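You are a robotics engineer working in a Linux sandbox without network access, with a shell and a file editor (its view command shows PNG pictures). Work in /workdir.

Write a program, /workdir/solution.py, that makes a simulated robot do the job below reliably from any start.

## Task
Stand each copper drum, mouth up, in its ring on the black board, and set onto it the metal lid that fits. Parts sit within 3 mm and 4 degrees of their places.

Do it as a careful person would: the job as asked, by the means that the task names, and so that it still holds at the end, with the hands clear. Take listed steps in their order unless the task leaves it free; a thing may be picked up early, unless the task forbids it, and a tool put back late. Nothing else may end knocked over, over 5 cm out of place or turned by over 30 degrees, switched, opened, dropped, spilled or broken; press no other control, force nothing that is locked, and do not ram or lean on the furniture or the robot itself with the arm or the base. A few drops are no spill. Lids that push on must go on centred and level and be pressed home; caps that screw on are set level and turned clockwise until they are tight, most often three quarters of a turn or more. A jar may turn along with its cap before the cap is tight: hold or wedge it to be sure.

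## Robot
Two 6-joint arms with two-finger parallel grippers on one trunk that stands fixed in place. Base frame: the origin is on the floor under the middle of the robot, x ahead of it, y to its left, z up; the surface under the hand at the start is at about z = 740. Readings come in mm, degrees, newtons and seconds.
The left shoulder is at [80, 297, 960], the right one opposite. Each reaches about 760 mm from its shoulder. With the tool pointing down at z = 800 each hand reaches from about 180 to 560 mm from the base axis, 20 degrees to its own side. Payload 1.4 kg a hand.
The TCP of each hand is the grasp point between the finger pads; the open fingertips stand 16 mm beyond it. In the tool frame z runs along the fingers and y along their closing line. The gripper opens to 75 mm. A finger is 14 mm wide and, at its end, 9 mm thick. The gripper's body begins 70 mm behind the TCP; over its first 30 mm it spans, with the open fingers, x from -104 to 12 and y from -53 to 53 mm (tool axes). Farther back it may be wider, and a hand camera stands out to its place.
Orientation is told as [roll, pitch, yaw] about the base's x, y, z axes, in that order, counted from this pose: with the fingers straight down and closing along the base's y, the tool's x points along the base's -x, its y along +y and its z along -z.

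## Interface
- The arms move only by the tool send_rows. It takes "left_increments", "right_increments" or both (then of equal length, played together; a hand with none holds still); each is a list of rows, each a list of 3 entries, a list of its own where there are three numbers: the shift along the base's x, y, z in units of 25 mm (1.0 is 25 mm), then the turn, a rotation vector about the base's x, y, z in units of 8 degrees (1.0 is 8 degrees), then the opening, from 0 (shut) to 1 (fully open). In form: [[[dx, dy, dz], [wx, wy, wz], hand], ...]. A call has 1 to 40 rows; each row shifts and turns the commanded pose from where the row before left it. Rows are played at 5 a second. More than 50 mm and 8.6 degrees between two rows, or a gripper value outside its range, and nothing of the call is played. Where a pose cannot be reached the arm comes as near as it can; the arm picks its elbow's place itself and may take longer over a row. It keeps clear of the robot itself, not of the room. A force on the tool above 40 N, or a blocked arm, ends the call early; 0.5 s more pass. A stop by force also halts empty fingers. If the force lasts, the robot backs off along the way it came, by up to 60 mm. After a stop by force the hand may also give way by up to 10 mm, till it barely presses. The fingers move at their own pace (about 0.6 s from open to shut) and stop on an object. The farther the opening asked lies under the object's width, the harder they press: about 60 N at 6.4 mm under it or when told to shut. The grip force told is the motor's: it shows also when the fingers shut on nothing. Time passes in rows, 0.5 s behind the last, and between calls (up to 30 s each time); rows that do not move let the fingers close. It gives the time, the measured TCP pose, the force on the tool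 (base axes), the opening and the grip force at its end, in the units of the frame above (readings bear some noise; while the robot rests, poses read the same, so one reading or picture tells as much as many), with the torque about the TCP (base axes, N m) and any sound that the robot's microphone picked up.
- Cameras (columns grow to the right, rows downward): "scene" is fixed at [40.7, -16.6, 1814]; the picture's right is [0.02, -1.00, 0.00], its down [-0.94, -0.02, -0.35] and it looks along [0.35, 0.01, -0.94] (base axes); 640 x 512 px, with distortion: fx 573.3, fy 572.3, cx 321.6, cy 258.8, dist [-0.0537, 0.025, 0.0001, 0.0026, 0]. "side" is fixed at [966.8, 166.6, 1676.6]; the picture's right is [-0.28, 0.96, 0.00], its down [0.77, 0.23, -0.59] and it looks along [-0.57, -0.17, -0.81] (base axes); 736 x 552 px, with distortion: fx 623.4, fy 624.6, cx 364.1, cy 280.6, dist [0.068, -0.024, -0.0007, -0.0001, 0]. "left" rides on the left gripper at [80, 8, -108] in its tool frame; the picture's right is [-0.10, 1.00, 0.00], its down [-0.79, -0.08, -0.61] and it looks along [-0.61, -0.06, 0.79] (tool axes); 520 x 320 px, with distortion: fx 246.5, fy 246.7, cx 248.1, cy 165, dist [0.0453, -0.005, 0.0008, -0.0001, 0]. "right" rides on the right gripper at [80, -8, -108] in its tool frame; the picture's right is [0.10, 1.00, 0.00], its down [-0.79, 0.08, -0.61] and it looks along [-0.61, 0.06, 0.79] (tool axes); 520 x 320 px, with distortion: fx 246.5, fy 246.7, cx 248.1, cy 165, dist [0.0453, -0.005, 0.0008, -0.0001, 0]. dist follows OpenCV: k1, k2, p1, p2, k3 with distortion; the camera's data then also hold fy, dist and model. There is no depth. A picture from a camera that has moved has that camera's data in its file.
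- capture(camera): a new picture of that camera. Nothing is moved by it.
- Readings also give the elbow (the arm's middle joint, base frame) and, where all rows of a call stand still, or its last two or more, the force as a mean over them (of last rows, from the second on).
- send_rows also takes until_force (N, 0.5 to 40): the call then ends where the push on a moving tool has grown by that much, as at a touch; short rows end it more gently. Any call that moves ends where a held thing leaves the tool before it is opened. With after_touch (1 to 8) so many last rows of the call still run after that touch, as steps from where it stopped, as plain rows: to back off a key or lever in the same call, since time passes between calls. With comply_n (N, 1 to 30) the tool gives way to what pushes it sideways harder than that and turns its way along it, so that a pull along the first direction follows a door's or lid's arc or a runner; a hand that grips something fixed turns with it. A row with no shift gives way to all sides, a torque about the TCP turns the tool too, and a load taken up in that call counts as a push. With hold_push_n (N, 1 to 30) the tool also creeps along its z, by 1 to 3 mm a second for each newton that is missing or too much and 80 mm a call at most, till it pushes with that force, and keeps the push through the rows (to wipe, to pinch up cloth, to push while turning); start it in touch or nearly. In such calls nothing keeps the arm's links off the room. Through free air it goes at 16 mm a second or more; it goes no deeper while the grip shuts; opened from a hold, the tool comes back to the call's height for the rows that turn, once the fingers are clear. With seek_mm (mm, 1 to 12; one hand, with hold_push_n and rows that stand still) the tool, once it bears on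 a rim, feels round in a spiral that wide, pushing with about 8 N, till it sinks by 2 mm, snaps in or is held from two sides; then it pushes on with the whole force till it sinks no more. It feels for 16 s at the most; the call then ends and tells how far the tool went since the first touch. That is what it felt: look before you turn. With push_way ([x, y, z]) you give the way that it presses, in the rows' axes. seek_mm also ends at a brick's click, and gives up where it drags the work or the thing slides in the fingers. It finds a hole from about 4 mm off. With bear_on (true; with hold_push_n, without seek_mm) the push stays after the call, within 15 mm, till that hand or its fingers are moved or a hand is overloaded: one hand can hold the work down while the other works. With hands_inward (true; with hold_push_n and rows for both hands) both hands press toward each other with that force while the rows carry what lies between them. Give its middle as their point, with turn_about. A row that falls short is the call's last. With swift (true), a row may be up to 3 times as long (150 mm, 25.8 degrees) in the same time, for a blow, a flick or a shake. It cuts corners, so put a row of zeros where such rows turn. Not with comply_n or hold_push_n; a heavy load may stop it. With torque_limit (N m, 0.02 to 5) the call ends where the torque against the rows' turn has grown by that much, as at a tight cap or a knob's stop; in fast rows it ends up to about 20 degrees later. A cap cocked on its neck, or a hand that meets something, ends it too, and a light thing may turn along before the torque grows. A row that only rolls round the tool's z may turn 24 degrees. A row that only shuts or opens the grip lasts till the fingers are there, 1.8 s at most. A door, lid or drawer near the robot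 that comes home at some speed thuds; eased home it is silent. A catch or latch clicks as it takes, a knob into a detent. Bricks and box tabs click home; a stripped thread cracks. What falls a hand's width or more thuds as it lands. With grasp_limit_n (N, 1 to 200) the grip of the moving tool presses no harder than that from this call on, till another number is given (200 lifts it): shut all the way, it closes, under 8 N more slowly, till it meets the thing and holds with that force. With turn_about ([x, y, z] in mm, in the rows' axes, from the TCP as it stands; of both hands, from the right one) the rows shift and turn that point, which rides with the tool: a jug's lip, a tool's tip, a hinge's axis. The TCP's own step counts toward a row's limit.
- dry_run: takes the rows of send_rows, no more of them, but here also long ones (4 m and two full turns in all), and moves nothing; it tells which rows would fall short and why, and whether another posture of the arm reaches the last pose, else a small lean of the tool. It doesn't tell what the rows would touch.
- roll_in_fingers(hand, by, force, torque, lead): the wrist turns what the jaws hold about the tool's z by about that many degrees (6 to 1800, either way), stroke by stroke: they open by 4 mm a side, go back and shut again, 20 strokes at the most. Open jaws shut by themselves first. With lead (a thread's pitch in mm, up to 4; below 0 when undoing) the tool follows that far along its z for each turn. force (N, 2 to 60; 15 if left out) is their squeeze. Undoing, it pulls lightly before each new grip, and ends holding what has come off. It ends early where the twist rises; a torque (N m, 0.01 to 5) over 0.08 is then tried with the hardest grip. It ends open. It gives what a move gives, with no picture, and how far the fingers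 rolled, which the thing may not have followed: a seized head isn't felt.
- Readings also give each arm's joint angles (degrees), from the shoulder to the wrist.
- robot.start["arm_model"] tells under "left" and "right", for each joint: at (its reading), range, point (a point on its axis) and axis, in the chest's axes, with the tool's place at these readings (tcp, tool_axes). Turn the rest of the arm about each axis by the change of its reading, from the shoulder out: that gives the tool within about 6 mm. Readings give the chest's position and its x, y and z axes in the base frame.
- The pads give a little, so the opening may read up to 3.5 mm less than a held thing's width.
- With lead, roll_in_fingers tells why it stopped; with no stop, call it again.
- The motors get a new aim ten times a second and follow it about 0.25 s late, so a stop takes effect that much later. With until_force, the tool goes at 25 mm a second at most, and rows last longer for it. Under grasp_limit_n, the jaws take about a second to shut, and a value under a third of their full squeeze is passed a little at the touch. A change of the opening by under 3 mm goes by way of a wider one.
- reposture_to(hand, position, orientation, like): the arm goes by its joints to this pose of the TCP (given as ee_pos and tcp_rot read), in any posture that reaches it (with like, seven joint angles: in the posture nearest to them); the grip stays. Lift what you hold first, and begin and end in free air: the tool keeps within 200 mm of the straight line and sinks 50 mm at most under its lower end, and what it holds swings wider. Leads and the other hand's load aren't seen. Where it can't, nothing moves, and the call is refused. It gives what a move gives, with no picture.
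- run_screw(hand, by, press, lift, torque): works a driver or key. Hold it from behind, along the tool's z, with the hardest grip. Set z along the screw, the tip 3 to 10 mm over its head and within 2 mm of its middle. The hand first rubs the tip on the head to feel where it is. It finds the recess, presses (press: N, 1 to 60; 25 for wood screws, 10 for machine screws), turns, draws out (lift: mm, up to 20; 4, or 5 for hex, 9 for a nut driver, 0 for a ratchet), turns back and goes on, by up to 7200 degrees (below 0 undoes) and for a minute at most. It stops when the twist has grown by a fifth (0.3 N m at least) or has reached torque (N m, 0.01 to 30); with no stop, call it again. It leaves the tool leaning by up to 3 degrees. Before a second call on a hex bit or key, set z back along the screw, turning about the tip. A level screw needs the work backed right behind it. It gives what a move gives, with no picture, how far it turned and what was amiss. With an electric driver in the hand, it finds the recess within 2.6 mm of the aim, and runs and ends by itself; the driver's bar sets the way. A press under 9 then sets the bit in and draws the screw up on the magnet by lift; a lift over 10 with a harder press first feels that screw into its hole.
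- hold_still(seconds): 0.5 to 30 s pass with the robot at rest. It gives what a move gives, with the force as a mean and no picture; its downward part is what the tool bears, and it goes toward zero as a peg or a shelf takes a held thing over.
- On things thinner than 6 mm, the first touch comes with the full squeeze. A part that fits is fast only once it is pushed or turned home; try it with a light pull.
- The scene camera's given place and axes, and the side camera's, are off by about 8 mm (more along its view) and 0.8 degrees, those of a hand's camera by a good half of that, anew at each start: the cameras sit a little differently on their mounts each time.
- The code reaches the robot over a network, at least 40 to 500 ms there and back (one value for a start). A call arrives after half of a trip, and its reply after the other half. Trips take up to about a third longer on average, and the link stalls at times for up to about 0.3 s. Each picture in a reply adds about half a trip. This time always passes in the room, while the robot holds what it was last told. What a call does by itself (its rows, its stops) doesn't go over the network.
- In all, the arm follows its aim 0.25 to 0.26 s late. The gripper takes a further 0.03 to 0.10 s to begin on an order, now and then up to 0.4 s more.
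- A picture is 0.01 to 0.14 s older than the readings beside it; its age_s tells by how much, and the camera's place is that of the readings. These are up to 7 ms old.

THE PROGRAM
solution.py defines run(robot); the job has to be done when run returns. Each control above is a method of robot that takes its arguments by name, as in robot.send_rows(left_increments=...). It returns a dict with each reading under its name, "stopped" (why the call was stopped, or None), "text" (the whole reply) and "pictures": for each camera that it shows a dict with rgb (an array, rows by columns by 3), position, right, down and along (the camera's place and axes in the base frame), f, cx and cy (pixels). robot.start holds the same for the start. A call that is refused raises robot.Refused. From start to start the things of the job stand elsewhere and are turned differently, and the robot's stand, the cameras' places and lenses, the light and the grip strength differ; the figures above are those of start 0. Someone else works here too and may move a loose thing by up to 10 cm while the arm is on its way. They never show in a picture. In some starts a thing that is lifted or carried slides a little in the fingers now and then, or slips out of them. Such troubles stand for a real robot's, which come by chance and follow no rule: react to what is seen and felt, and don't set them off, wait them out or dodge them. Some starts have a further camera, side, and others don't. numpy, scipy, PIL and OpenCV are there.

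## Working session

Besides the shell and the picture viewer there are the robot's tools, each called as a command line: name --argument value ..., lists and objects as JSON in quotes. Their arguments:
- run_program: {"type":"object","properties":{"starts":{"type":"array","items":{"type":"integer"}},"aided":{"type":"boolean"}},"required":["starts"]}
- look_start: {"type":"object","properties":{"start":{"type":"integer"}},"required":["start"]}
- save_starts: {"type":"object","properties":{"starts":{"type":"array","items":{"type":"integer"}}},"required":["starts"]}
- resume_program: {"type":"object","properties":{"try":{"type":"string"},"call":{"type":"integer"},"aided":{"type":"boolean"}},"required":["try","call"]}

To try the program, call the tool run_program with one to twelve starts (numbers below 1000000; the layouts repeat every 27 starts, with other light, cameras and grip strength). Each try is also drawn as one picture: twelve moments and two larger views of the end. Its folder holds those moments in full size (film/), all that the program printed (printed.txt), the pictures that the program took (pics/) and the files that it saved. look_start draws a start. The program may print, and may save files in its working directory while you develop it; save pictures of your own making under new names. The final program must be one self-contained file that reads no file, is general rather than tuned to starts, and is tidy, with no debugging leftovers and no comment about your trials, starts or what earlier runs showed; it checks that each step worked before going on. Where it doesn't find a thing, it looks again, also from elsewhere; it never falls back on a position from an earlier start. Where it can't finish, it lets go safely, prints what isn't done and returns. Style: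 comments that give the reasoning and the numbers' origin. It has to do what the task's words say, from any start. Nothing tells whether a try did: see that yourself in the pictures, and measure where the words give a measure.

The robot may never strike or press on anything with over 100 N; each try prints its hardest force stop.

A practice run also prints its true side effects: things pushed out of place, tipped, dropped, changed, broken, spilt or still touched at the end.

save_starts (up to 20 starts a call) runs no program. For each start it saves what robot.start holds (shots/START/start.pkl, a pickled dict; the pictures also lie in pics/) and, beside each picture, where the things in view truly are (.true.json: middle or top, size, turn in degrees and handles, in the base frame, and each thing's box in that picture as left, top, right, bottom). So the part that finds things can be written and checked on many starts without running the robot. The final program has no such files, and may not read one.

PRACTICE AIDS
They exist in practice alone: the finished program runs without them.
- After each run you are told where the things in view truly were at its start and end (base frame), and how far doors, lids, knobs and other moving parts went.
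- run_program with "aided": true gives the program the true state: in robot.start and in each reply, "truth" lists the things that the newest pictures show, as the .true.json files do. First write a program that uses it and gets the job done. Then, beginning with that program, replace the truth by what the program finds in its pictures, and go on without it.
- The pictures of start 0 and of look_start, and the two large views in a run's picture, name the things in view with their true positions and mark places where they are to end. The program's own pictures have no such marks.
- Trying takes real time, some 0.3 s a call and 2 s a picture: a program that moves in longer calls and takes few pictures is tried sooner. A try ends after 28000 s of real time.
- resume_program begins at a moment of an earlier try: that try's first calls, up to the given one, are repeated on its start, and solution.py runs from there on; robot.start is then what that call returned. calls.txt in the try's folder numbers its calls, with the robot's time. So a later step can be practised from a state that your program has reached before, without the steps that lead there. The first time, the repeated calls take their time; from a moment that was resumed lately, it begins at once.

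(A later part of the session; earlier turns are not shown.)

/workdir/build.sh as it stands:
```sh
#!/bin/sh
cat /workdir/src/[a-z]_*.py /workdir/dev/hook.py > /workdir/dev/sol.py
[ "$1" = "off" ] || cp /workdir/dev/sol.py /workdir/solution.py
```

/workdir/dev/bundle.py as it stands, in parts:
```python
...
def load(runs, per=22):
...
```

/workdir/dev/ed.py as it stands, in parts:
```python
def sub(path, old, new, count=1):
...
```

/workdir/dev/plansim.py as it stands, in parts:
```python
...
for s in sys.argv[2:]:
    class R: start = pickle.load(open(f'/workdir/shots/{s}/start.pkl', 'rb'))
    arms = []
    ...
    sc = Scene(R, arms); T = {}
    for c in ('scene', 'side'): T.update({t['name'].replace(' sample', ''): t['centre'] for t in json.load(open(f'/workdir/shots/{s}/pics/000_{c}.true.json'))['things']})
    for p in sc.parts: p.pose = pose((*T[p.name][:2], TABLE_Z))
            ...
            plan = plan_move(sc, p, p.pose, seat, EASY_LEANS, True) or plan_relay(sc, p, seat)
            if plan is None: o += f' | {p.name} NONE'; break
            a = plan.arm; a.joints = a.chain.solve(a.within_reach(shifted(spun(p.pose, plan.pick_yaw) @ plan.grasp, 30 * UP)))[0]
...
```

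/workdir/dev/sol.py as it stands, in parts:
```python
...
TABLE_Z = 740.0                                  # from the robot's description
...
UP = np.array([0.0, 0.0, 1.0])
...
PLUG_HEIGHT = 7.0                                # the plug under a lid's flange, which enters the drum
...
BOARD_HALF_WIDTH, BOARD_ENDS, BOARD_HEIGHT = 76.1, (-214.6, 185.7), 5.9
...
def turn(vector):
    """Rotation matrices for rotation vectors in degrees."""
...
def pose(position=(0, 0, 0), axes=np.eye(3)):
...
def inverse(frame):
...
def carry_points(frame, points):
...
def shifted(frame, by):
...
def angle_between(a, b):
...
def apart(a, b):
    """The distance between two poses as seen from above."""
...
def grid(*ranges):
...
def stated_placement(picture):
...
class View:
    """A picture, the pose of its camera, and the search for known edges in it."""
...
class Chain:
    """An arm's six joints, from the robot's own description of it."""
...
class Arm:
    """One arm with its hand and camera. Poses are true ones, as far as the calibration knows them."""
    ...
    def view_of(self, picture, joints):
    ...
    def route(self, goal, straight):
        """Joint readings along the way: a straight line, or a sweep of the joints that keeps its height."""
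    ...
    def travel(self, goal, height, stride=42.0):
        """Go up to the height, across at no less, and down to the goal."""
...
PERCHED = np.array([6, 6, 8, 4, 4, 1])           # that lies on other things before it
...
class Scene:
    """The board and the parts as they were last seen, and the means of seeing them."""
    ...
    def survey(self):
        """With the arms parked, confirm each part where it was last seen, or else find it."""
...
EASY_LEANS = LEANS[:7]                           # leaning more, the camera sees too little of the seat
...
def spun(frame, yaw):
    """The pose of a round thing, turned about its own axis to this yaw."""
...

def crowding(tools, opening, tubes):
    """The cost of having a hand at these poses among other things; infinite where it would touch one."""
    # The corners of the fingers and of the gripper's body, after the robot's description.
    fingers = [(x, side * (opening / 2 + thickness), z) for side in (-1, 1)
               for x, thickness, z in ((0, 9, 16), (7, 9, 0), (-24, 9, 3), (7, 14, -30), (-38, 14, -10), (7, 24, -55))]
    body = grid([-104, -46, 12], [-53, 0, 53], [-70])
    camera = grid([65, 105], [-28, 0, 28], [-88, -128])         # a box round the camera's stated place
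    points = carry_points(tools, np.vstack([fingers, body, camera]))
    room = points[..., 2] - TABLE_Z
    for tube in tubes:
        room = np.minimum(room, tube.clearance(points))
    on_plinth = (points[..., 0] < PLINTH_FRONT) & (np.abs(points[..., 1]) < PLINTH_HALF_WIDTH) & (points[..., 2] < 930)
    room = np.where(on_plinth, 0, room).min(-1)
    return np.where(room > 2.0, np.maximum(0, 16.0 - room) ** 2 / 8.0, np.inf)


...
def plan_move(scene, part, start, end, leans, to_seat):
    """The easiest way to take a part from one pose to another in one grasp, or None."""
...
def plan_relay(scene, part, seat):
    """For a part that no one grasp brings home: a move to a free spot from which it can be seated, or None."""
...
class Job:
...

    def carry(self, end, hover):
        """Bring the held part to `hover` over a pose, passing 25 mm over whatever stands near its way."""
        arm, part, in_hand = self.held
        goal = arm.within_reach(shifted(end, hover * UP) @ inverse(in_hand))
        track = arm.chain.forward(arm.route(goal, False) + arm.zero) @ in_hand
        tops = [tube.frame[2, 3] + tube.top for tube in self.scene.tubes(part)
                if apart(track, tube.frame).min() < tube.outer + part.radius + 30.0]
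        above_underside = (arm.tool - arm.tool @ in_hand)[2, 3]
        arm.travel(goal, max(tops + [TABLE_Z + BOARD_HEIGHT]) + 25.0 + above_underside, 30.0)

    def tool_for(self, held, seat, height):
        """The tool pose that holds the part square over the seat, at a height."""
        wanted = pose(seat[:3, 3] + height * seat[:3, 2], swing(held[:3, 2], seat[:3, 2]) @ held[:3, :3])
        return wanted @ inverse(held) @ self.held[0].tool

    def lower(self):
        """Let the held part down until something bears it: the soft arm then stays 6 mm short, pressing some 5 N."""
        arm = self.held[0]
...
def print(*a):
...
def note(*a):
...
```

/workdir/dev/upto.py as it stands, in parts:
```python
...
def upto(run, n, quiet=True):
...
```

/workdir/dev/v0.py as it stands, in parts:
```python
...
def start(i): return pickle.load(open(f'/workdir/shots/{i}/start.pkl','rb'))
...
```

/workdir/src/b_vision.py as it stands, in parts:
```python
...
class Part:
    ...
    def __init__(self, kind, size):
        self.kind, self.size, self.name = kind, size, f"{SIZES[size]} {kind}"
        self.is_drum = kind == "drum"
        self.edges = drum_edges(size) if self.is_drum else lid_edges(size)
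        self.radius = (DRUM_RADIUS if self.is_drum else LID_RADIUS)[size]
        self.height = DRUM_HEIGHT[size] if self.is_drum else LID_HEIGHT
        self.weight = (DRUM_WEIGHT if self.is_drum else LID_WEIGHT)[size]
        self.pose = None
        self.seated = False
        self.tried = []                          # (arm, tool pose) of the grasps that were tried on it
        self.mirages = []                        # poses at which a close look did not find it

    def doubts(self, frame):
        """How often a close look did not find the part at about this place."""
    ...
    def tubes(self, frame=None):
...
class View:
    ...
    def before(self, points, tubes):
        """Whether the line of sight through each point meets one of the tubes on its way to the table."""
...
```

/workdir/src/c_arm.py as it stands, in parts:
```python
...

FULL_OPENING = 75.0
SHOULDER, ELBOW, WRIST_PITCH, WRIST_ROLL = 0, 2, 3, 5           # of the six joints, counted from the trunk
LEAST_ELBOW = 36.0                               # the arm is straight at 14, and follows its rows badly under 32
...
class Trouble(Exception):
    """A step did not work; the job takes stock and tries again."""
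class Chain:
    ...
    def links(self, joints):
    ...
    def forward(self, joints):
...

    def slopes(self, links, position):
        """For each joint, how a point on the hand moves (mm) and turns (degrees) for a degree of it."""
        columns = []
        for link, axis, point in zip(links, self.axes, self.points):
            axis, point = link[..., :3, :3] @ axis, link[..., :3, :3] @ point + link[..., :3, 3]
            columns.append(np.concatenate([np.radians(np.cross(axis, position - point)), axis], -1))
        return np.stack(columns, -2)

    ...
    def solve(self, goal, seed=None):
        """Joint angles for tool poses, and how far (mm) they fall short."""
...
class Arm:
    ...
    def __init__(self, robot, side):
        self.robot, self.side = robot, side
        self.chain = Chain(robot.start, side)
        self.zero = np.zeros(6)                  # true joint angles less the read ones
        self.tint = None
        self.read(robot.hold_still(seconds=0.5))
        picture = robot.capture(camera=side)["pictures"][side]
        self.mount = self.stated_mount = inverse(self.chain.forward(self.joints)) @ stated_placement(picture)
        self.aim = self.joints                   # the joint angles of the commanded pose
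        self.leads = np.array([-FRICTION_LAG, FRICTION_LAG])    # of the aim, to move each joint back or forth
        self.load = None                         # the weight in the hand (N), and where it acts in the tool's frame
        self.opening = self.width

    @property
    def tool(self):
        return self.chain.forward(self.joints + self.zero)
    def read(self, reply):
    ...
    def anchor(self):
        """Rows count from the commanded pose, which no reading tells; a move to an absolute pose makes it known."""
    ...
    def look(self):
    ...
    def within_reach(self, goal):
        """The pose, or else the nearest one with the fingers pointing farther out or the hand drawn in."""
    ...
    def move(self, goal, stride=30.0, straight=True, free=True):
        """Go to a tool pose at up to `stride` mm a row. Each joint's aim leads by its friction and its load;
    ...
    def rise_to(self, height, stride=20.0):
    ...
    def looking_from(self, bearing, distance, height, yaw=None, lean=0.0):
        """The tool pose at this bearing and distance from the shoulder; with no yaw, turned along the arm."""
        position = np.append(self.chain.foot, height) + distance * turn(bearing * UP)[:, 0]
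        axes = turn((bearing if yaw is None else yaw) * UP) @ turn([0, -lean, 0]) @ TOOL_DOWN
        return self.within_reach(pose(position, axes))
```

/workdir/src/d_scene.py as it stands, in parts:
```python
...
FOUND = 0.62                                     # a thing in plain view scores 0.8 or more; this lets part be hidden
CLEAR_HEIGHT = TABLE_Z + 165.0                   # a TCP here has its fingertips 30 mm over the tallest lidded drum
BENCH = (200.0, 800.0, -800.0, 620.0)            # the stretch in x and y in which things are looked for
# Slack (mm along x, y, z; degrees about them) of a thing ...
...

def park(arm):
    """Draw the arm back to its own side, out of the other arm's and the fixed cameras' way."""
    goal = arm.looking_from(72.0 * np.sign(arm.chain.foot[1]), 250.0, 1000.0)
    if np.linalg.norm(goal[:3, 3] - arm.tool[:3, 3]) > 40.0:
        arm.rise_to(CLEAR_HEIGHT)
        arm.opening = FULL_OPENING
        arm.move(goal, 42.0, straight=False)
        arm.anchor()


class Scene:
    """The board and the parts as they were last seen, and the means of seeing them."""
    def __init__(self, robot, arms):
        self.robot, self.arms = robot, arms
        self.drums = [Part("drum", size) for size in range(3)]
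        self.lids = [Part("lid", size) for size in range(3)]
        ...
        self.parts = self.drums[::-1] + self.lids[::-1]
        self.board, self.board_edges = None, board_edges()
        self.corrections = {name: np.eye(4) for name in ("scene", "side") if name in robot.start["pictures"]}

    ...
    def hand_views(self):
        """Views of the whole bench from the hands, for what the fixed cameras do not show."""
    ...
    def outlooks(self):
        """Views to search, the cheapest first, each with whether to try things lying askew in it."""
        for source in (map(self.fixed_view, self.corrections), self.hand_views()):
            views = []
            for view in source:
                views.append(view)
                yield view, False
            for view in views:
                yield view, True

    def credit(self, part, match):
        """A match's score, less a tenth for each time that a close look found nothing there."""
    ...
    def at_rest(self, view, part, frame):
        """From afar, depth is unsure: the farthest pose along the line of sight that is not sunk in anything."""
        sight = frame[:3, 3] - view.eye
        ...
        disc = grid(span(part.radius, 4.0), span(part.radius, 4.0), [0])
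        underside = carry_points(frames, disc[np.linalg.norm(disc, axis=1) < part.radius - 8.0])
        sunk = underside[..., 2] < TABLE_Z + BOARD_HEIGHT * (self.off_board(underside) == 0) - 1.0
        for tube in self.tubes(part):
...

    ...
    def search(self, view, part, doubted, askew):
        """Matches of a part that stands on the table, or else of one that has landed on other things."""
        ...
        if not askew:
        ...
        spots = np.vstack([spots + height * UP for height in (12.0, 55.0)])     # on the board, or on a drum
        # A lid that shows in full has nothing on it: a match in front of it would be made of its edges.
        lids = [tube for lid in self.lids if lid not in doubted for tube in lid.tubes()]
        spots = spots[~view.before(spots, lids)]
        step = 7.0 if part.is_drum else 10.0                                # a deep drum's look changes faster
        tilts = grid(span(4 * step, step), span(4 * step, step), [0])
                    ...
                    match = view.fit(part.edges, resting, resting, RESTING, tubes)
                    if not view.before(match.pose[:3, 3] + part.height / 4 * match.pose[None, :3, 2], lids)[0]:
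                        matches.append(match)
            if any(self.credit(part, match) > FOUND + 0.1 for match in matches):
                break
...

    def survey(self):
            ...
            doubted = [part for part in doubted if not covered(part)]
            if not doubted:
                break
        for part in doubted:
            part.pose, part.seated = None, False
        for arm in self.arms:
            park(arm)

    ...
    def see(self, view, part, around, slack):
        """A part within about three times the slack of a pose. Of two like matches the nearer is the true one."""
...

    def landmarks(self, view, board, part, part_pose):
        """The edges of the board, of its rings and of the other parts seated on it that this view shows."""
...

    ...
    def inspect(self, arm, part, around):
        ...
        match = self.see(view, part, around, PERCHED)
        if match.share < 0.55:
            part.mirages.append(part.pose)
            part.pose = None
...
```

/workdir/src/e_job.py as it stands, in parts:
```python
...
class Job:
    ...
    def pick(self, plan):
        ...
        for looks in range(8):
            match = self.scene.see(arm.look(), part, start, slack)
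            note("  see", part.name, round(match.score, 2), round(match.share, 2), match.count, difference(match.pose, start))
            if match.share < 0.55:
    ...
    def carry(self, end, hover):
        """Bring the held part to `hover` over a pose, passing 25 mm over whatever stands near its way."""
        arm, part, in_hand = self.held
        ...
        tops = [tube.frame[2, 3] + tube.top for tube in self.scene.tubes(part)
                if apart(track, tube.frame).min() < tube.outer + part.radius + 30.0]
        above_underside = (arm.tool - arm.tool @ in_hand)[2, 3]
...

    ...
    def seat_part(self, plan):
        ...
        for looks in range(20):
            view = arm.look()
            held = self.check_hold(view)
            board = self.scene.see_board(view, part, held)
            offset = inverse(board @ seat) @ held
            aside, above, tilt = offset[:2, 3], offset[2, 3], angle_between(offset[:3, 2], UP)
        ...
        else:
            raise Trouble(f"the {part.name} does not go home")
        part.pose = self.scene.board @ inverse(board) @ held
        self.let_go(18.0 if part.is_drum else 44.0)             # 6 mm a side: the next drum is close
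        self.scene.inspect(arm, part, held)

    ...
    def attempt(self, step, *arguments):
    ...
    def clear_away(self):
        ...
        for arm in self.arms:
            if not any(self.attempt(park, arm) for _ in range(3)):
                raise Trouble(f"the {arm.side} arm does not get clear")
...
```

View /tmp/a.png

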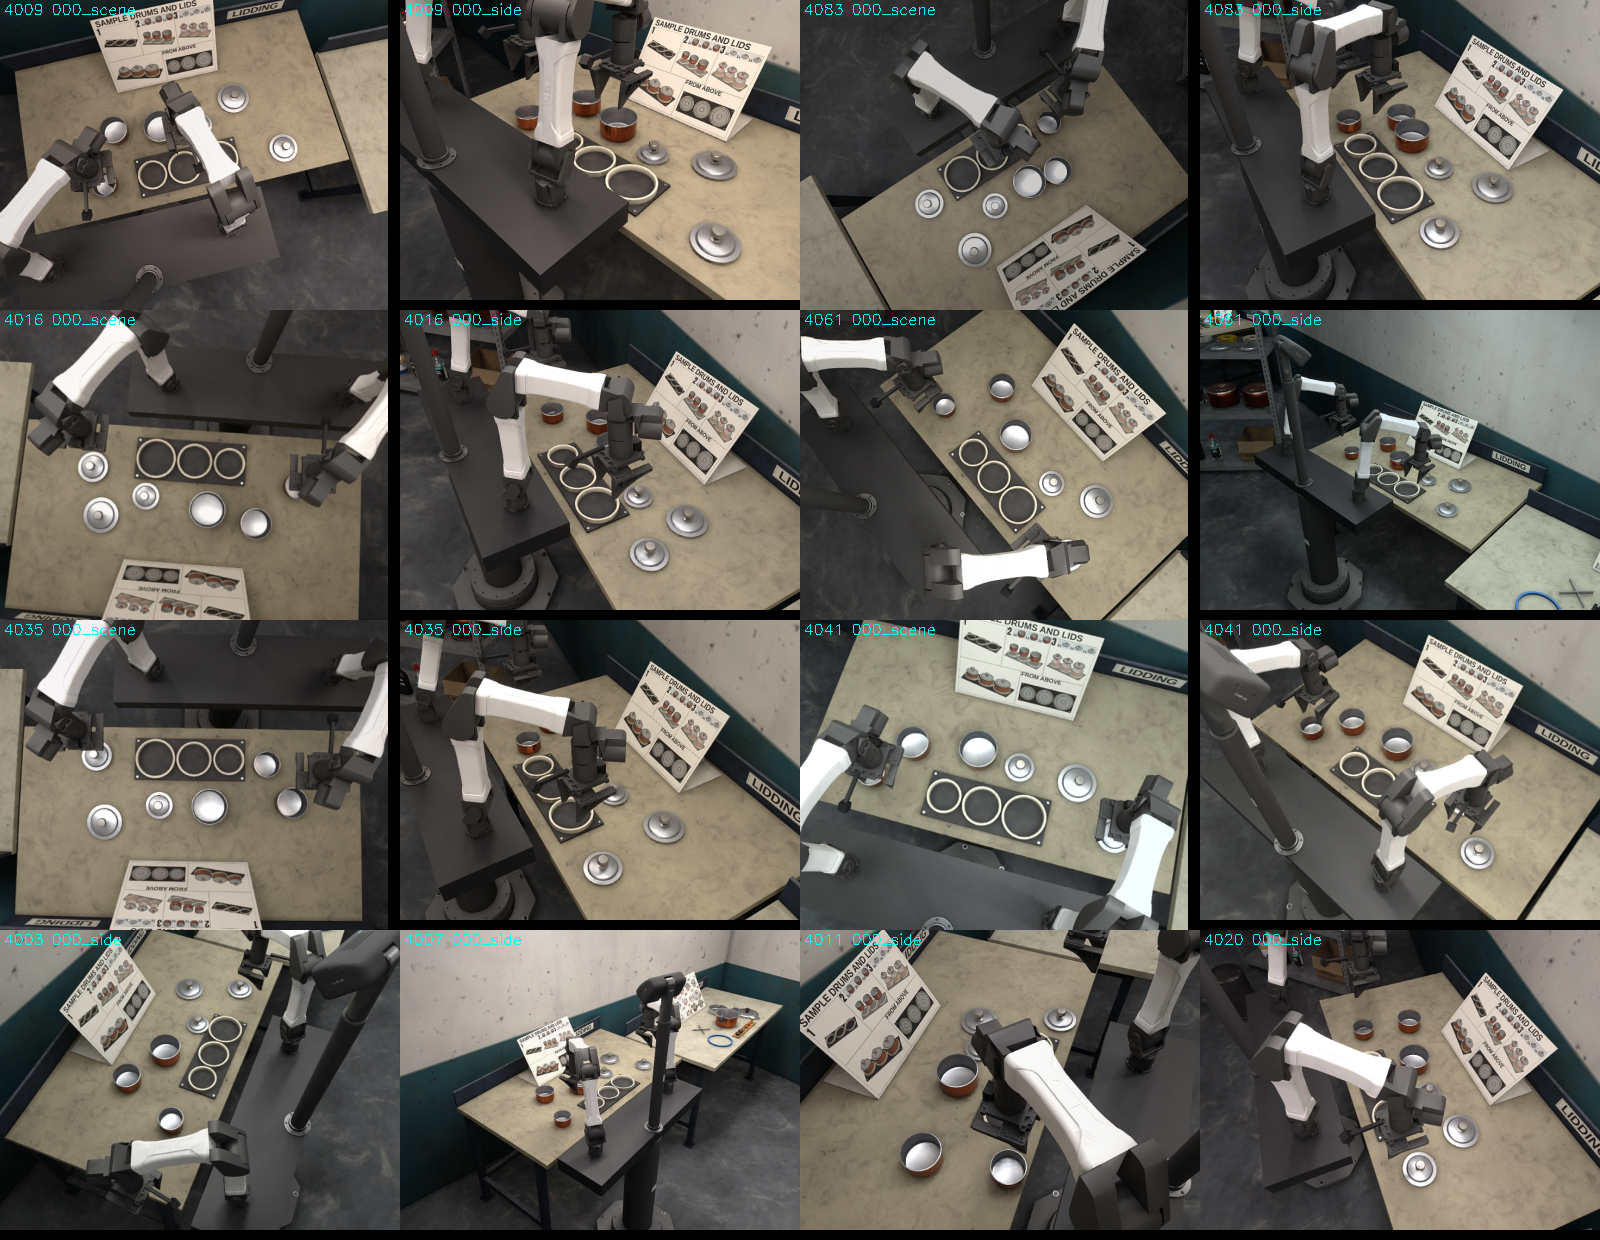

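```bash
cd /workdir; cp -r src src_v6; cat dev/ed.py; python3 - <<'E'
import sys; sys.path.insert(0,'dev')
from ed import sub
C,D,E,B='src/c_arm.py','src/d_scene.py','src/e_job.py','src/b_vision.py'
sub(C,'''    def slopes(self, links, position):''','''    def spine(self, joints):
        """Points along the middle of the arm, from its foot to its TCP."""
        knots = [carry_points(link, point[None])[0] for link, point in zip(self.links(joints), self.points)]
        knots = np.array(knots + [self.forward(joints)[:3, 3]])
        return np.linspace(knots[:-1], knots[1:], 6).reshape(-1, 3)

    def slopes(self, links, position):''')
sub(C,'''        self.opening = self.width

''','''        self.opening = self.width
        self.berth = self.choose_berth()

''')
sub(C,'''        return self.within_reach(pose(position, axes))
''','''        return self.within_reach(pose(position, axes))

    def choose_berth(self):
        """The pose on its own side in which the arm hides least of the bench from the fixed cameras."""
        pictures = self.robot.start["pictures"]
        spots = grid(np.arange(240, 620, 20), np.arange(-640, 641, 20), [TABLE_Z])      # where the arms reach

        def hidden(berth):
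            spine, share = self.chain.spine(self.chain.solve(berth)[0]), 0.0
            for eye in (np.array(pictures[name]["position"]) for name in FIXED_CAMERAS if name in pictures):
                sights = (spots - eye) / np.linalg.norm(spots - eye, axis=1, keepdims=True)
                passing = np.linalg.norm(np.cross(spine[:, None] - eye, sights), axis=-1).min(0)
                share += (passing < ARM_RADIUS).mean()
            return round(share, 2)

        return min((self.looking_from(bearing * np.sign(self.chain.foot[1]), 250.0, 1000.0)
                    for bearing in (72.0, 90.0, 108.0, 126.0)), key=hidden)

    def park(self):
        """Draw the arm back, out of the other arm's and the fixed cameras' way."""
        if np.linalg.norm(self.berth[:3, 3] - self.tool[:3, 3]) > 40.0:
            self.rise_to(CLEAR_HEIGHT)
            self.opening = FULL_OPENING
            self.move(self.berth, 42.0, straight=False)
            self.anchor()
''')
sub(C,'''FULL_OPENING = 75.0
''','''FIXED_CAMERAS = ("scene", "side")                # the second is not always there
FULL_OPENING = 75.0
ARM_RADIUS = 70.0                                # covers the links and the gripper, which is 106 mm wide
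CLEAR_HEIGHT = TABLE_Z + 165.0                   # a TCP here has its fingertips 30 mm over the tallest lidded drum
''')
sub(D,'''CLEAR_HEIGHT = TABLE_Z + 165.0                   # a TCP here has its fingertips 30 mm over the tallest lidded drum
''','')
sub(D,'''def park(arm):
    """Draw the arm back to its own side, out of the other arm's and the fixed cameras' way."""
    goal = arm.looking_from(72.0 * np.sign(arm.chain.foot[1]), 250.0, 1000.0)
    if np.linalg.norm(goal[:3, 3] - arm.tool[:3, 3]) > 40.0:
        arm.rise_to(CLEAR_HEIGHT)
        arm.opening = FULL_OPENING
        arm.move(goal, 42.0, straight=False)
        arm.anchor()


''','')
t=open(D).read().replace('park(arm)','arm.park()').replace('for name in ("scene", "side") if','for name in FIXED_CAMERAS if'); open(D,'w').write(t)
sub(E,'self.attempt(park, arm)','self.attempt(arm.park)')
sub(D,'''        """Views to search, the cheapest first, each with whether to try things lying askew in it."""
        for source in (map(self.fixed_view, self.corrections), self.hand_views()):
            views = []
            for view in source:
                views.append(view)
                yield view, False
            for view in views:
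                yield view, True
''','''        """Views to search, the cheapest first, each with whether to try things lying askew in it.
        That comes last: among so many more poses, a false match is far likelier."""
        views = []
        for source in (map(self.fixed_view, self.corrections), self.hand_views()):
            for view in source:
                views.append(view)
                yield view, False
        for view in views:
            yield view, True
''')
sub(D,'''        # A lid that shows in full has nothing on it: a match in front of it would be made of its edges.
        lids = [tube for lid in self.lids if lid not in doubted for tube in lid.tubes()]
        spots = spots[~view.before(spots, lids)]
''','''        # A part that shows in full has nothing on it: a match in front of it would be made of its edges.
        # Only a lid may lie on or in a drum and still leave enough of it to be seen.
        plain = [tube for other in self.parts if other not in doubted and (part.is_drum or not other.is_drum)
                 for tube in other.tubes()]
        spots = spots[~view.before(spots, plain)]
''')
sub(D,'''                    if not view.before(match.pose[:3, 3] + part.height / 4 * match.pose[None, :3, 2], lids)[0]:
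                        matches.append(match)
''','''                    axis, middle = match.pose[:3, 2], match.pose[:3, 3] + part.height / 4 * match.pose[:3, 2]
                    # Seen from over 60 degrees aside, too few edges are left to tell one round thing from another.
                    if angle_between(view.eye - middle, axis) < 60.0 and not view.before(middle[None], plain)[0]:
                        matches.append(match)
''')
sub(D,'''            if not doubted:
                break
        for part in doubted:
            part.pose, part.seated = None, False
''','''            if all(part.missed >= 2 for part in doubted):       # twice missed in all views, it is out of sight
                break
        for part in self.parts:
            part.missed = part.missed + 1 if part in doubted else 0
        for part in doubted:
            part.pose, part.seated = None, False
''')
sub(B,'''        self.mirages = []                        # poses at which a close look did not find it
''','''        self.mirages = []                        # poses at which a close look did not find it
        self.missed = 0                          # searches in a row that did not find it
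''')
sub(D,'''    def landmarks(self''','''    def is_there(self, view, part, match):
        """Whether a close match is the part. The sizes look alike, but a wrong one would have to be a seventh
        nearer or farther, some 25 mm: it would float in the air or be sunk in the table."""
        height = match.pose[2, 3]
        return match.share > 0.55 and TABLE_Z - 12.0 < height < self.at_rest(view, part, match.pose)[2, 3] + 12.0

    def landmarks(self''')
sub(E,'''            match = self.scene.see(arm.look(), part, start, slack)
''','''            view = arm.look()
            match = self.scene.see(view, part, start, slack)
            note("  afloat", match.pose[2, 3] - self.scene.at_rest(view, part, match.pose)[2, 3])
''')
sub(E,'''            if match.share < 0.55:
                part.mirages''','''            if not self.scene.is_there(view, part, match):
                part.mirages''')
sub(E,'''        """Bring the held part to `hover` over a pose, passing 25 mm over whatever stands near its way."""''','''        """Bring the held part to `hover` over a pose. A part that slips should not fall far, so it goes only
        25 mm over whatever stands within 18 mm of its way; the swinging arm strays by up to half of that."""''')
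sub(E,'tube.outer + part.radius + 30.0]','tube.outer + part.radius + 18.0]')
sub(E,'''        else:
            raise Trouble(f"the {part.name} does not go home")
''','''        else:
            self.scene.drums[part.size].seated = False          # under a lid, the drum may be at fault
            raise Trouble(f"the {part.name} does not go home")
''')
E
./build.sh off; python3 dev/final.py
```

```text
def sub(path, old, new, count=1):
    path = '/workdir/src/' + path; s = open(path).read(); assert s.count(old) >= 1, (path, old); open(path, 'w').write(s.replace(old, new, count))
1390 linesTraceback (most recent call last):
  File "<stdin>", line 4, in <module>
  File "/workdir/dev/ed.py", line 2, in sub
    path = '/workdir/src/' + path; s = open(path).read(); assert s.count(old) >= 1, (path, old); open(path, 'w').write(s.replace(old, new, count))
                                       ~~~~^^^^^^
FileNotFoundError: [Errno 2] No such file or directory: '/workdir/src/src/c_arm.py'
```

```bash
cd /workdir; python3 - <<'E'
import sys; sys.path.insert(0,'dev')
from ed import sub
C,D,E,B='c_arm.py','d_scene.py','e_job.py','b_vision.py'
sub(C,'''    def slopes(self, links, position):''','''    def spine(self, joints):
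        """Points along the middle of the arm, from its foot to its TCP."""
        knots = [carry_points(link, point[None])[0] for link, point in zip(self.links(joints), self.points)]
        knots = np.array(knots + [self.forward(joints)[:3, 3]])
        return np.linspace(knots[:-1], knots[1:], 6).reshape(-1, 3)

    def slopes(self, links, position):''')
sub(C,'''        self.opening = self.width

''','''        self.opening = self.width
        self.berth = self.choose_berth()

''')
sub(C,'''        return self.within_reach(pose(position, axes))
''','''        return self.within_reach(pose(position, axes))

    def choose_berth(self):
        """The pose on its own side in which the arm hides least of the bench from the fixed cameras."""
        pictures = self.robot.start["pictures"]
        spots = grid(np.arange(240, 620, 20), np.arange(-640, 641, 20), [TABLE_Z])      # where the arms reach

        def hidden(berth):
            spine, share = self.chain.spine(self.chain.solve(berth)[0]), 0.0
            for eye in (np.array(pictures[name]["position"]) for name in FIXED_CAMERAS if name in pictures):
                sights = (spots - eye) / np.linalg.norm(spots - eye, axis=1, keepdims=True)
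                passing = np.linalg.norm(np.cross(spine[:, None] - eye, sights), axis=-1).min(0)
                share += (passing < ARM_RADIUS).mean()
            return round(share, 2)

        return min((self.looking_from(bearing * np.sign(self.chain.foot[1]), 250.0, 1000.0)
                    for bearing in (72.0, 90.0, 108.0, 126.0)), key=hidden)

    def park(self):
        """Draw the arm back, out of the other arm's and the fixed cameras' way."""
        if np.linalg.norm(self.berth[:3, 3] - self.tool[:3, 3]) > 40.0:
            self.rise_to(CLEAR_HEIGHT)
            self.opening = FULL_OPENING
            self.move(self.berth, 42.0, straight=False)
            self.anchor()
''')
sub(C,'''FULL_OPENING = 75.0
''','''FIXED_CAMERAS = ("scene", "side")                # the second is not always there
FULL_OPENING = 75.0
ARM_RADIUS = 70.0                                # covers the links and the gripper, which is 106 mm wide
CLEAR_HEIGHT = TABLE_Z + 165.0                   # a TCP here has its fingertips 30 mm over the tallest lidded drum
''')
sub(D,'''CLEAR_HEIGHT = TABLE_Z + 165.0                   # a TCP here has its fingertips 30 mm over the tallest lidded drum
''','')
sub(D,'''def park(arm):
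    """Draw the arm back to its own side, out of the other arm's and the fixed cameras' way."""
    goal = arm.looking_from(72.0 * np.sign(arm.chain.foot[1]), 250.0, 1000.0)
    if np.linalg.norm(goal[:3, 3] - arm.tool[:3, 3]) > 40.0:
        arm.rise_to(CLEAR_HEIGHT)
        arm.opening = FULL_OPENING
        arm.move(goal, 42.0, straight=False)
        arm.anchor()


''','')
sub(D,'park(arm)','arm.park()',9); sub(D,'for name in ("scene", "side") if','for name in FIXED_CAMERAS if')
sub(E,'self.attempt(park, arm)','self.attempt(arm.park)')
sub(D,'''        """Views to search, the cheapest first, each with whether to try things lying askew in it."""
        for source in (map(self.fixed_view, self.corrections), self.hand_views()):
            views = []
            for view in source:
                views.append(view)
                yield view, False
            for view in views:
                yield view, True
''','''        """Views to search, the cheapest first, each with whether to try things lying askew in it.
        That comes last: among so many more poses, a false match is far likelier."""
        views = []
        for source in (map(self.fixed_view, self.corrections), self.hand_views()):
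            for view in source:
                views.append(view)
                yield view, False
        for view in views:
            yield view, True
''')
sub(D,'''        # A lid that shows in full has nothing on it: a match in front of it would be made of its edges.
        lids = [tube for lid in self.lids if lid not in doubted for tube in lid.tubes()]
        spots = spots[~view.before(spots, lids)]
''','''        # A part that shows in full has nothing on it: a match in front of it would be made of its edges.
        # Only a lid may lie on or in a drum and still leave enough of it to be seen.
        plain = [tube for other in self.parts if other not in doubted and (part.is_drum or not other.is_drum)
                 for tube in other.tubes()]
        spots = spots[~view.before(spots, plain)]
''')
sub(D,'''                    if not view.before(match.pose[:3, 3] + part.height / 4 * match.pose[None, :3, 2], lids)[0]:
                        matches.append(match)
''','''                    axis, middle = match.pose[:3, 2], match.pose[:3, 3] + part.height / 4 * match.pose[:3, 2]
                    # Seen from over 60 degrees aside, too few edges are left to tell one round thing from another.
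                    if angle_between(view.eye - middle, axis) < 60.0 and not view.before(middle[None], plain)[0]:
                        matches.append(match)
''')
sub(D,'''            if not doubted:
                break
        for part in doubted:
            part.pose, part.seated = None, False
''','''            if all(part.missed >= 2 for part in doubted):       # twice missed in all views, it is out of sight
                break
        for part in self.parts:
            part.missed = part.missed + 1 if part in doubted else 0
        for part in doubted:
            part.pose, part.seated = None, False
''')
sub(D,'''        underside = carry_points(frames, disc[np.linalg.norm(disc, axis=1) < part.radius - 8.0])
''','''        inset = part.radius - np.linalg.norm(disc, axis=1)
        disc[inset < 8.0, 2] = PLUG_HEIGHT                      # a lid's flange, or a drum's rounded foot
        underside = carry_points(frames, disc[inset > 3.0])
''')
sub(D,'"""From afar, depth is unsure: the farthest','"""In one picture, depth is unsure: the farthest')
sub(B,'''        self.mirages = []                        # poses at which a close look did not find it
''','''        self.mirages = []                        # poses at which a close look did not find it
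        self.missed = 0                          # searches in a row that did not find it
''')
sub(D,'''    def landmarks(self''','''    def is_there(self, view, part, match):
        """Whether a close match is the part. The sizes look alike, but a wrong one would have to be a seventh
        nearer or farther, some 25 mm: it would float in the air or be sunk in the table."""
        height = match.pose[2, 3]
        return match.share > 0.55 and TABLE_Z - 12.0 < height < self.at_rest(view, part, match.pose)[2, 3] + 12.0

    def landmarks(self''')
sub(E,'''            match = self.scene.see(arm.look(), part, start, slack)
''','''            view = arm.look()
            match = self.scene.see(view, part, start, slack)
            note("  afloat", match.pose[2, 3] - self.scene.at_rest(view, part, match.pose)[2, 3])
''')
sub(E,'''            if match.share < 0.55:
                part.mirages''','''            if not self.scene.is_there(view, part, match):
                part.mirages''')
sub(E,'''        """Bring the held part to `hover` over a pose, passing 25 mm over whatever stands near its way."""''','''        """Bring the held part to `hover` over a pose. A part that slips should not fall far, so it goes only
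        25 mm over whatever stands within 18 mm of its way; the swinging arm strays by up to half of that."""''')
sub(E,'tube.outer + part.radius + 30.0]','tube.outer + part.radius + 18.0]')
sub(E,'''        else:
            raise Trouble(f"the {part.name} does not go home")
''','''        else:
            self.scene.drums[part.size].seated = False          # under a lid, the drum may be at fault
            raise Trouble(f"the {part.name} does not go home")
''')
E
./build.sh off; python3 dev/final.py
cat > /tmp/z.py <<'E'
import glob, re, numpy as np
# height of close matches over the table, from the notes: start z + dz accumulates
Z=[]
for f in sorted(glob.glob('/workdir/runs/0[12]*/notes.txt')):
    z=None
    for l in open(f):
        m=re.search(r'PLAN (\w+ \w+) (\w+) \[(.*?)\]',l)
        if m: z=float(m.group(3).split()[2]); z0=z; k=0
        m=re.search(r'  see (\w+ \w+) ([\d.]+) ([\d.]+) \d+ \[(.*?)\]',l)
        if m and z is not None:
            z+=float(m.group(4).split()[2]); k+=1
            if z0==740 and float(m.group(3))>.55: Z.append((z-740,k,f.split('/')[-2],l[:12],m.group(1)))
a=np.array([z[0] for z in Z]); print(len(a),np.percentile(a,[0,1,10,50,90,99,100]))
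for z in sorted(Z,key=lambda z:-abs(z[0]))[:25]: print(z)
E
python3 /tmp/z.py
```

```text
1432 lines
900 [-6.3 -5.4 -2.7  1.6  5.1  7.3  8. ]
(8.0, 2, '019_start1041', '[102 p 33]  ', 'medium drum')
(7.800000000000068, 2, '018_start233', '[211 p 71]  ', 'small drum')
(7.7000000000000455, 3, '019_start1041', '[105 p 34]  ', 'medium drum')
(7.600000000000023, 3, '014_start203', '[186 p 61]  ', 'large lid')
(7.600000000000023, 1, '019_start1041', '[127 p 41]  ', 'small drum')
(7.5, 2, '014_start203', '[183 p 60]  ', 'large lid')
(7.399999999999977, 4, '019_start1040', '[172 p 55]  ', 'large lid')
(7.399999999999977, 2, '019_start1041', '[129 p 42]  ', 'small drum')
(7.2999999999999545, 3, '014_start203', '[245 p 77]  ', 'medium lid')
(7.2999999999999545, 3, '019_start1040', '[192 p 60]  ', 'large lid')
(7.2999999999999545, 3, '019_start1041', '[131 p 43]  ', 'small drum')
(7.100000000000023, 3, '019_start1040', '[170 p 54]  ', 'large lid')
(7.100000000000023, 1, '019_start1041', '[100 p 32]  ', 'medium drum')
(7.100000000000023, 2, '019_start1070', '[133 p 41]  ', 'small drum')
(7.0, 2, '014_start203', '[242 p 76]  ', 'medium lid')
(7.0, 3, '018_start233', '[140 p 46]  ', 'medium drum')
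(7.0, 3, '019_start1039', '[ 72 p 25]  ', 'medium drum')
(6.900000000000091, 3, '014_start203', '[263 p 82]  ', 'medium lid')
(6.900000000000091, 3, '017_start1043', '[176 p 54]  ', 'large lid')
(6.899999999999977, 2, '017_start1043', '[200 p 59]  ', 'large lid')
(6.899999999999977, 3, '017_start1043', '[203 p 60]  ', 'large lid')
(6.899999999999977, 2, '019_start1040', '[189 p 59]  ', 'large lid')
(6.800000000000068, 3, '018_start233', '[214 p 72]  ', 'small drum')
(6.800000000000068, 2, '019_start1070', '[105 p 32]  ', 'medium drum')
(6.7999999999999545, 3, '017_start1030', '[102 p 35]  ', 'medium drum')
```

```bash
cd /workdir; python3 - <<'E'
import sys; sys.path.insert(0,'dev')
from ed import sub
C,D,E,B='c_arm.py','d_scene.py','e_job.py','b_vision.py'
sub(D,'''        """Whether a close match is the part. The sizes look alike, but a wrong one would have to be a seventh
        nearer or farther, some 25 mm: it would float in the air or be sunk in the table."""
        height = match.pose[2, 3]
        return match.share > 0.55 and TABLE_Z - 12.0 < height < self.at_rest(view, part, match.pose)[2, 3] + 12.0
''','''        """Whether a close match is the part. The sizes look alike, but a wrong one seems a seventh nearer or
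        farther: afloat, or sunk in the table, by some 28 mm. The calibration errs by up to 8."""
        height = match.pose[2, 3]
        return match.share > 0.55 and TABLE_Z - 16.0 < height < self.at_rest(view, part, match.pose)[2, 3] + 16.0
''')
sub(E,'''def crowding(tools, opening, tubes):
    """The cost of having a hand at these poses among other things; infinite where it would touch one."""
    # The corners of the fingers and of the gripper's body, after the robot's description.
''','''def hand_corners(opening):
    """The corners of the fingers, the gripper's body and the camera, after the robot's description."""
''')
sub(E,'''    points = carry_points(tools, np.vstack([fingers, body, camera]))
''','''    return np.vstack([fingers, body, camera])


def crowding(tools, opening, tubes):
    """The cost of having a hand at these poses among other things; infinite where it would touch one."""
    points = carry_points(tools, hand_corners(opening))
''')
t=open('/workdir/src/'+E).read(); a=t.index('    def carry(self'); b=t.index('    def tool_for')
t=t[:a]+'''    def carry(self, end, hover):
        """Bring the held part to `hover` over a pose. Should it slip, it must not fall far: part and hand go just
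        25 mm over whatever stands within 18 mm of their way, which is twice what the swinging arm strays."""
        arm, part, in_hand = self.held
        goal = arm.within_reach(shifted(end, hover * UP) @ inverse(in_hand))
        tools = arm.chain.forward(arm.route(goal, False) + arm.zero)
        foot = part.radius * turn(np.outer(np.arange(0, 360, 10), UP))[:, 0]
        swept = carry_points(tools, np.vstack([hand_corners(arm.width), carry_points(in_hand, foot)]))
        ground = np.full(swept.shape[:2], TABLE_Z + BOARD_HEIGHT)
        for tube in self.scene.tubes(part):
            near = np.linalg.norm(swept[..., :2] - tube.frame[:2, 3], axis=-1) < tube.outer + 18.0
            ground[near] = np.maximum(ground[near], tube.frame[2, 3] + tube.top)
        height = (ground + tools[:, None, 2, 3] - swept[..., 2]).max() + 25.0
        note("  carry", round(height - (arm.tool - arm.tool @ in_hand)[2, 3] - TABLE_Z))
        arm.travel(goal, height, 30.0)

'''+t[b:]
open('/workdir/src/'+E,'w').write(t)
E
./build.sh off; python3 dev/final.py
cat > dev/carrysim.py <<'E'
"""carrysim.py START... : planning only; carry heights (underside over the table), old rule > new rule"""
import sys, pickle, json; sys.path.insert(0, '/workdir/dev')
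import sol; from sol import *
N = []; sol.note = lambda *a: N.append(a); ALL = []
for s in sys.argv[1:]:
    class R: start = pickle.load(open(f'/workdir/shots/{s}/start.pkl', 'rb'))
    arms = []
    for side in ('left', 'right'):
        a = Arm.__new__(Arm); a.side = side; a.chain = Chain(R.start, side); a.zero = np.zeros(6); a.travel = lambda *x: None; arms.append(a)
    sc = Scene(R, arms); T = {}; job = Job.__new__(Job); job.scene = sc
    for c in ('scene', 'side'): T.update({t['name'].replace(' sample', ''): t['centre'] for t in json.load(open(f'/workdir/shots/{s}/pics/000_{c}.true.json'))['things']})
    if any(p.name not in T for p in sc.parts): continue
    for p in sc.parts: p.pose = pose((*T[p.name][:2], TABLE_Z))
    sc.board = shifted(sc.drums[2].pose, np.array([-167.5, -56, 0])); o = f'{s:>2}'
    for p in sc.parts:
        while not p.seated:
            seat = sc.board @ sc.seat(p)
            plan = plan_move(sc, p, p.pose, seat, EASY_LEANS, True) or plan_relay(sc, p, seat)
            if plan is None: o += f' | {p.name} NONE'; break
            a = plan.arm; a.joints = a.chain.solve(a.within_reach(shifted(spun(p.pose, plan.pick_yaw) @ plan.grasp, 30 * UP)))[0]; a.width = 4 if p.is_drum else 31
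            ih = inverse(plan.grasp); hover = 25 if not plan.to_seat else 46 if p.is_drum else 33
            end = spun(plan.end, plan.put_yaw); goal = a.within_reach(shifted(end, hover * UP) @ plan.grasp)
            track = a.chain.forward(a.route(goal, False)) @ ih
            old = max([t.frame[2, 3] + t.top for t in sc.tubes(p) if apart(track, t.frame).min() < t.outer + p.radius + 30] + [745.9]) + 25 - 740
            job.held = (a, p, ih); job.carry(end, hover); new = N[-1][1]
            o += f' | {p.name[0] if p.is_drum else p.name[0].upper()}{"" if plan.to_seat else "*"} {old:3.0f}>{new:3.0f} e{track[:, 0, 3].min() - sc.board[0, 3]:.0f}'
            ALL.append((p.is_drum, old, new)); p.pose, p.seated = pose(plan.end[:3, 3]), plan.to_seat
    print(o)
A = np.array(ALL, float); print(A[A[:, 0] == 1].mean(0), A[A[:, 0] == 0].mean(0))
E
OMP_NUM_THREADS=1 python3 dev/carrysim.py $(seq 0 26)
```

```text
1440 lines
 0 | l  74> 74 e-0 | m 101> 47 e-0 | s  93> 47 e-0 | L 101>101 e-0 | M 143>143 e-0 | S 135>104 e-0
 1 | l  74> 47 e-0 | m 101> 47 e0 | s  93> 47 e-0 | L 101>104 e-0 | M 143>143 e-0 | S 135>135 e0
 2 | l  74> 74 e-0 | m*  43> 33 e157 | m 101> 47 e-0 | s  93> 47 e-0 | L 101>104 e-0 | M 143>143 e-0 | S 135>135 e-0
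 3 | l  85> 85 e0 | m 101> 47 e-0 | s  93> 47 e-4 | L 101>101 e-0 | M 143>143 e-50 | S*  85> 85 e14 | S  94> 85 e-0
 4 | l  74> 74 e-0 | m*  77> 77 e50 | m 101> 77 e-0 | s  93> 47 e-6 | L 101>101 e-0 | M 143>143 e-34 | S 104>104 e-0
 5 | l  74> 74 e-0 | m*  77> 77 e80 | m 101> 77 e-0 | s  93> 47 e-0 | L 101>104 e-0 | M 143>143 e-0 | S 104>104 e-0
 6 | l  85> 85 e-0 | m 101> 47 e-0 | s  93> 47 e-0 | L 101>104 e-0 | M 143>143 e-0 | S 104>104 e-0
 7 | l  74> 74 e-0 | m*  31> 31 e147 | m 101> 47 e-0 | s  93> 47 e-0 | L*  33> 31 e87 | L 101>101 e-0 | M 143>143 e-0 | S 135>135 e-0
 8 | l  74> 74 e-0 | m 101> 47 e-0 | s  93> 47 e-0 | L 101>112 e-0 | M 143>143 e-0 | S 135>135 e-0
 9 | l  74> 74 e-0 | m*  77> 77 e67 | m 101> 77 e-0 | s  93> 47 e-46 | L 101>101 e-0 | M 143>143 e-0 | S 104>104 e-0
10 | l  74> 75 e-0 | m* 101>101 e3 | m 101>101 e-0 | s  93> 47 e-25 | L*  31> 31 e18 | L 101>101 e-0 | M 143>143 e-32 | S 135>135 e0
11 | l  47> 47 e-0 | m*  31> 31 e148 | m 101> 47 e-0 | s  93> 47 e-0 | L*  33> 31 e118 | L 101>101 e-0 | M 143>143 e-0 | S 135>104 e-0
12 | l  74> 74 e-0 | m 101> 48 e-0 | s  93> 47 e-0 | L 101>101 e-0 | M 143>143 e-10 | S 104>104 e-0
13 | l  74> 74 e-0 | m 101> 47 e-0 | s  93> 47 e-0 | L 101>101 e-0 | M 143>143 e-15 | S 104>104 e-0
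14 | l  74> 74 e-0 | m*  31> 31 e157 | m 101> 47 e-0 | s  93> 47 e-0 | L*  33> 31 e157 | L 101>101 e-0 | M 143>143 e-0 | S 135>104 e-0
15 | l  74> 74 e-0 | m*  77> 31 e52 | m 101> 47 e-0 | s  93> 47 e-69 | L 101>104 e-0 | M 143>143 e-53 | S 104>104 e-0
16 | l  74> 74 e-0 | m 101> 47 e-0 | s  93> 47 e-0 | L 101>101 e-0 | M 143>143 e-0 | S 104>104 e-0
17 | l  47> 47 e-0 | medium drum NONE | s  47> 47 e-61 | L*  43> 33 e138 | L 101>105 e-0 | M 102> 85 e42 | S 135>135 e-0
18 | l  74> 74 e-0 | m 101> 47 e-0 | s  93> 47 e-0 | L 101>101 e-0 | M 143>143 e-0 | S 135>104 e-0
19 | l  74> 74 e-0 | m 101> 47 e-0 | s  93> 47 e-0 | L 101>107 e-0 | M 143>143 e-0 | S 135>135 e-0
20 | l  74> 47 e-0 | m 101> 47 e-0 | s  93> 47 e-0 | L 101>101 e-0 | M 143>143 e-0 | S 135>104 e-0
21 | l  74> 74 e-0 | m*  77> 31 e82 | m 101> 47 e-0 | s  93> 47 e-43 | L 101>101 e-0 | M 143>143 e-13 | S 104>104 e-0
22 | l  74> 74 e-0 | m 101> 47 e-0 | s  93> 47 e-0 | L 101>106 e-0 | M 143>143 e-0 | S 135>104 e-0
23 | l  74> 74 e-0 | m 101> 47 e-0 | s  93> 47 e-54 | L 101>104 e-0 | M 143>143 e-81 | S 135>135 e-0
24 | l  74> 74 e-0 | m 101> 47 e-0 | s  93> 47 e-0 | L 101>101 e-0 | M 143>143 e-0 | S 104>104 e-0
25 | l  74> 74 e-0 | m 101> 47 e0 | s  93> 47 e-0 | L 101>101 e-0 | M 143>143 e-15 | S 135>104 e0
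26 | l  74> 47 e-0 | m*  31> 32 e147 | m 101> 47 e-0 | s  93> 47 e-0 | L 101>101 e-0 | M 143>143 e-0 | S 135>104 e0
[ 1.  84.7 55.8] [  0.  116.1 113.3]
```

```bash
cd /workdir; cat > /tmp/z.py <<'E'
import glob, re, numpy as np
E=[];O=[]
for f in sorted(glob.glob('/workdir/runs/0[12][0-9]*/notes.txt')):
    held=False; first=False
    for l in open(f):
        if ' shut ' in l: held=True; first=True
        if 'INSPECT' in l or 'PLAN' in l or 'did not' in l: held=False
        m=re.search(r'mv \w \[.*?\] len ([\d.]+) err \[(.*?)\]',l)
        if m and held and float(m.group(1))>110: E.append([float(x) for x in m.group(2).split()])
        m=re.search(r'OFFSET \[(.*?)\]',l)
        if m and first: first=False; O.append([float(x) for x in m.group(1).split()])
E=np.array(E);O=np.array(O); print(len(E),np.percentile(np.hypot(E[:,0],E[:,1]),[50,90,99,100]),np.percentile(E[:,2],[0,1,50,99,100])); print(len(O),np.percentile(np.hypot(O[:,0],O[:,1]),[50,90,99,100]))
E
python3 /tmp/z.py
cat > /tmp/t.py <<'E'
import sys, json; sys.path.insert(0,'/workdir/dev')
from upto import *; import time
job,R=upto('runs/023_start2046',0); sc=job.scene; sc.survey(); sol.note=lambda *a: print(*a)
P='runs/021_start2046/pics/'
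def pic(n): return {**json.load(open(P+n+'.json')),'rgb':cv2.imread(P+n+'.png')[...,::-1]}
for p in sc.drums[1:]: p.pose,p.seated=sc.board@sc.seat(p),True
sc.drums[0].pose=None
fixed={'scene':'208_scene','side':'209_side'}
sc.fixed_view=lambda n: View(pic(fixed[n]), sc.corrections[n]@stated_placement(pic(fixed[n])))
def hv():
    for n in '212_left 214_left 216_left 220_right 223_right 225_right'.split():
        a=sc.arms['right' in n]; p=pic(n); j=a.chain.solve(stated_placement(p)@inverse(a.stated_mount))[0]; yield a.view_of(p,j)
sc.hand_views=hv
for a in sc.arms: a.park=lambda: None
t=time.time(); sc.survey(); print(time.time()-t,[(p.name,None if p.pose is None else p.pose[:3,3],p.seated,p.missed) for p in sc.parts])
E
OMP_NUM_THREADS=1 python3 /tmp/t.py &
cat > /tmp/t2.py <<'E'
import sys, json; sys.path.insert(0,'/workdir/dev')
from upto import *; import time
Arm.choose_berth=lambda s: s.looking_from(72*np.sign(s.chain.foot[1]),250.,1000.)
job,R=upto('runs/023_start2041',0); sc=job.scene; sol.note=lambda *a: print('B',*a)
sc.hand_views=lambda: iter(())
t=time.time(); sc.survey(); print('B',time.time()-t,[(p.name,None if p.pose is None else p.pose[:3,3],p.seated,p.missed) for p in sc.parts])
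P='runs/023_start2041/pics/'
import glob,os
print(sorted(os.path.basename(f) for f in glob.glob(P+'*_left.png'))[:9])
n=sorted(f for f in glob.glob(P+'*_left.png'))[6][:-4]; p={**json.load(open(n+'.json')),'rgb':cv2.imread(n+'.png')[...,::-1]}
a=sc.arms[0]; v=a.view_of(p,a.chain.solve(stated_placement(p)@inverse(a.stated_mount))[0])
for part in sc.drums:
    m=sc.see(v,part,pose((529.6,43.4,746.2)),PERCHED); print(n,part.name,m.share,m.pose[:3,3],sc.at_rest(v,part,m.pose)[:3,3],sc.is_there(v,part,m))
E
OMP_NUM_THREADS=1 python3 /tmp/t2.py; wait
```

```text
330 [1.92612903 3.9408121  5.76937235 7.92085854] [-7.3   -3.342  0.8    7.955 15.   ]
248 [ 2.80089257  5.394372    7.82041612 10.92931837]
B   found medium lid 0.93 [ 310.5 -591.9  740. ] 0.0
B   found large lid 0.9 [ 492.  -413.5  740. ] 0.0
B   found small lid 0.88 [ 464.3 -284.9  740. ] 0.0
B   found large drum 0.81 [ 473.6 -141.9  740. ] 0.0
B   found medium drum 0.66 [525.3  42.  740. ] 0.0
B 61.97830295562744 [('large drum', array([ 473.6, -141.9,  740. ]), False, 0), ('medium drum', array([525.3,  42. , 740. ]), False, 0), ('small drum', None, False, 1), ('large lid', array([ 492. , -413.5,  740. ]), False, 0), ('medium lid', array([ 310.5, -591.9,  740. ]), False, 0), ('small lid', array([ 464.3, -284.9,  740. ]), False, 0)]
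['000_left.png', '002_left.png', '017_left.png', '019_left.png', '022_left.png', '024_left.png', '063_left.png', '065_left.png', '067_left.png']
runs/023_start2041/pics/063_left small drum 0.9851851851851852 [514.   41.6 767.9] [523.6  45.5 746. ] False
runs/023_start2041/pics/063_left medium drum 0.9928057553956835 [527.   46.8 738.1] [526.1  46.5 740. ] True
runs/023_start2041/pics/063_left large drum 0.2558139534883721 [518.3  51.6 737.2] [492.5  38.9 802. ] FalseTraceback (most recent call last):
  File "/tmp/t.py", line 3, in <module>
    job,R=upto('runs/023_start2046',0); sc=job.scene; sc.survey(); sol.note=lambda *a: print(*a)
                                                      ~~~~~~~~~^^
  File "/workdir/dev/sol.py", line 1020, in survey
    arm.park()
    ~~~~~~~~^^
  File "/workdir/dev/sol.py", line 777, in park
    self.anchor()
    ~~~~~~~~~~~^^
  File "/workdir/dev/sol.py", line 600, in anchor
    self.read(self.robot.reposture_to(hand=self.side, position=list(aim[:3, 3]), orientation=list(angles),
              ~~~~~~~~~~~~~~~~~~~~~~~^^^^^^^^^^^^^^^^^^^^^^^^^^^^^^^^^^^^^^^^^^^^^^^^^^^^^^^^^^^^^^^^^^^^^
                                      like=list(np.insert(self.aim, 2, 0.0))))
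                                      ^^^^^^^^^^^^^^^^^^^^^^^^^^^^^^^^^^^^^^^
  File "/workdir/dev/replay.py", line 14, in f
    if s.i >= len(s.log) or s.log[s.i][0] != k: raise Done(f'call {s.i}: {k}')
                                                ^^^^^^^^^^^^^^^^^^^^^^^^^^^^^^
replay.Done: call 35: reposture_to
```

```bash
cd /workdir; python3 - <<'E'
import sys; sys.path.insert(0,'dev')
from ed import sub
sub('e_job.py','''25 mm over whatever stands within 18 mm of their way, which is twice what the swinging arm strays."""''','''25 mm over whatever stands within 18 mm of their way. The swinging arm strays by up to 11."""''')
E
./build.sh; sed -i 's/^job,R=upto/Arm.choose_berth=lambda s: s.looking_from(72*np.sign(s.chain.foot[1]),250.,1000.)\njob,R=upto/' /tmp/t.py; OMP_NUM_THREADS=1 python3 /tmp/t.py
```

```text
Still running in the background as job /tmp/bash_jobs.1000/dba056d397d3 (pid 4223).
```

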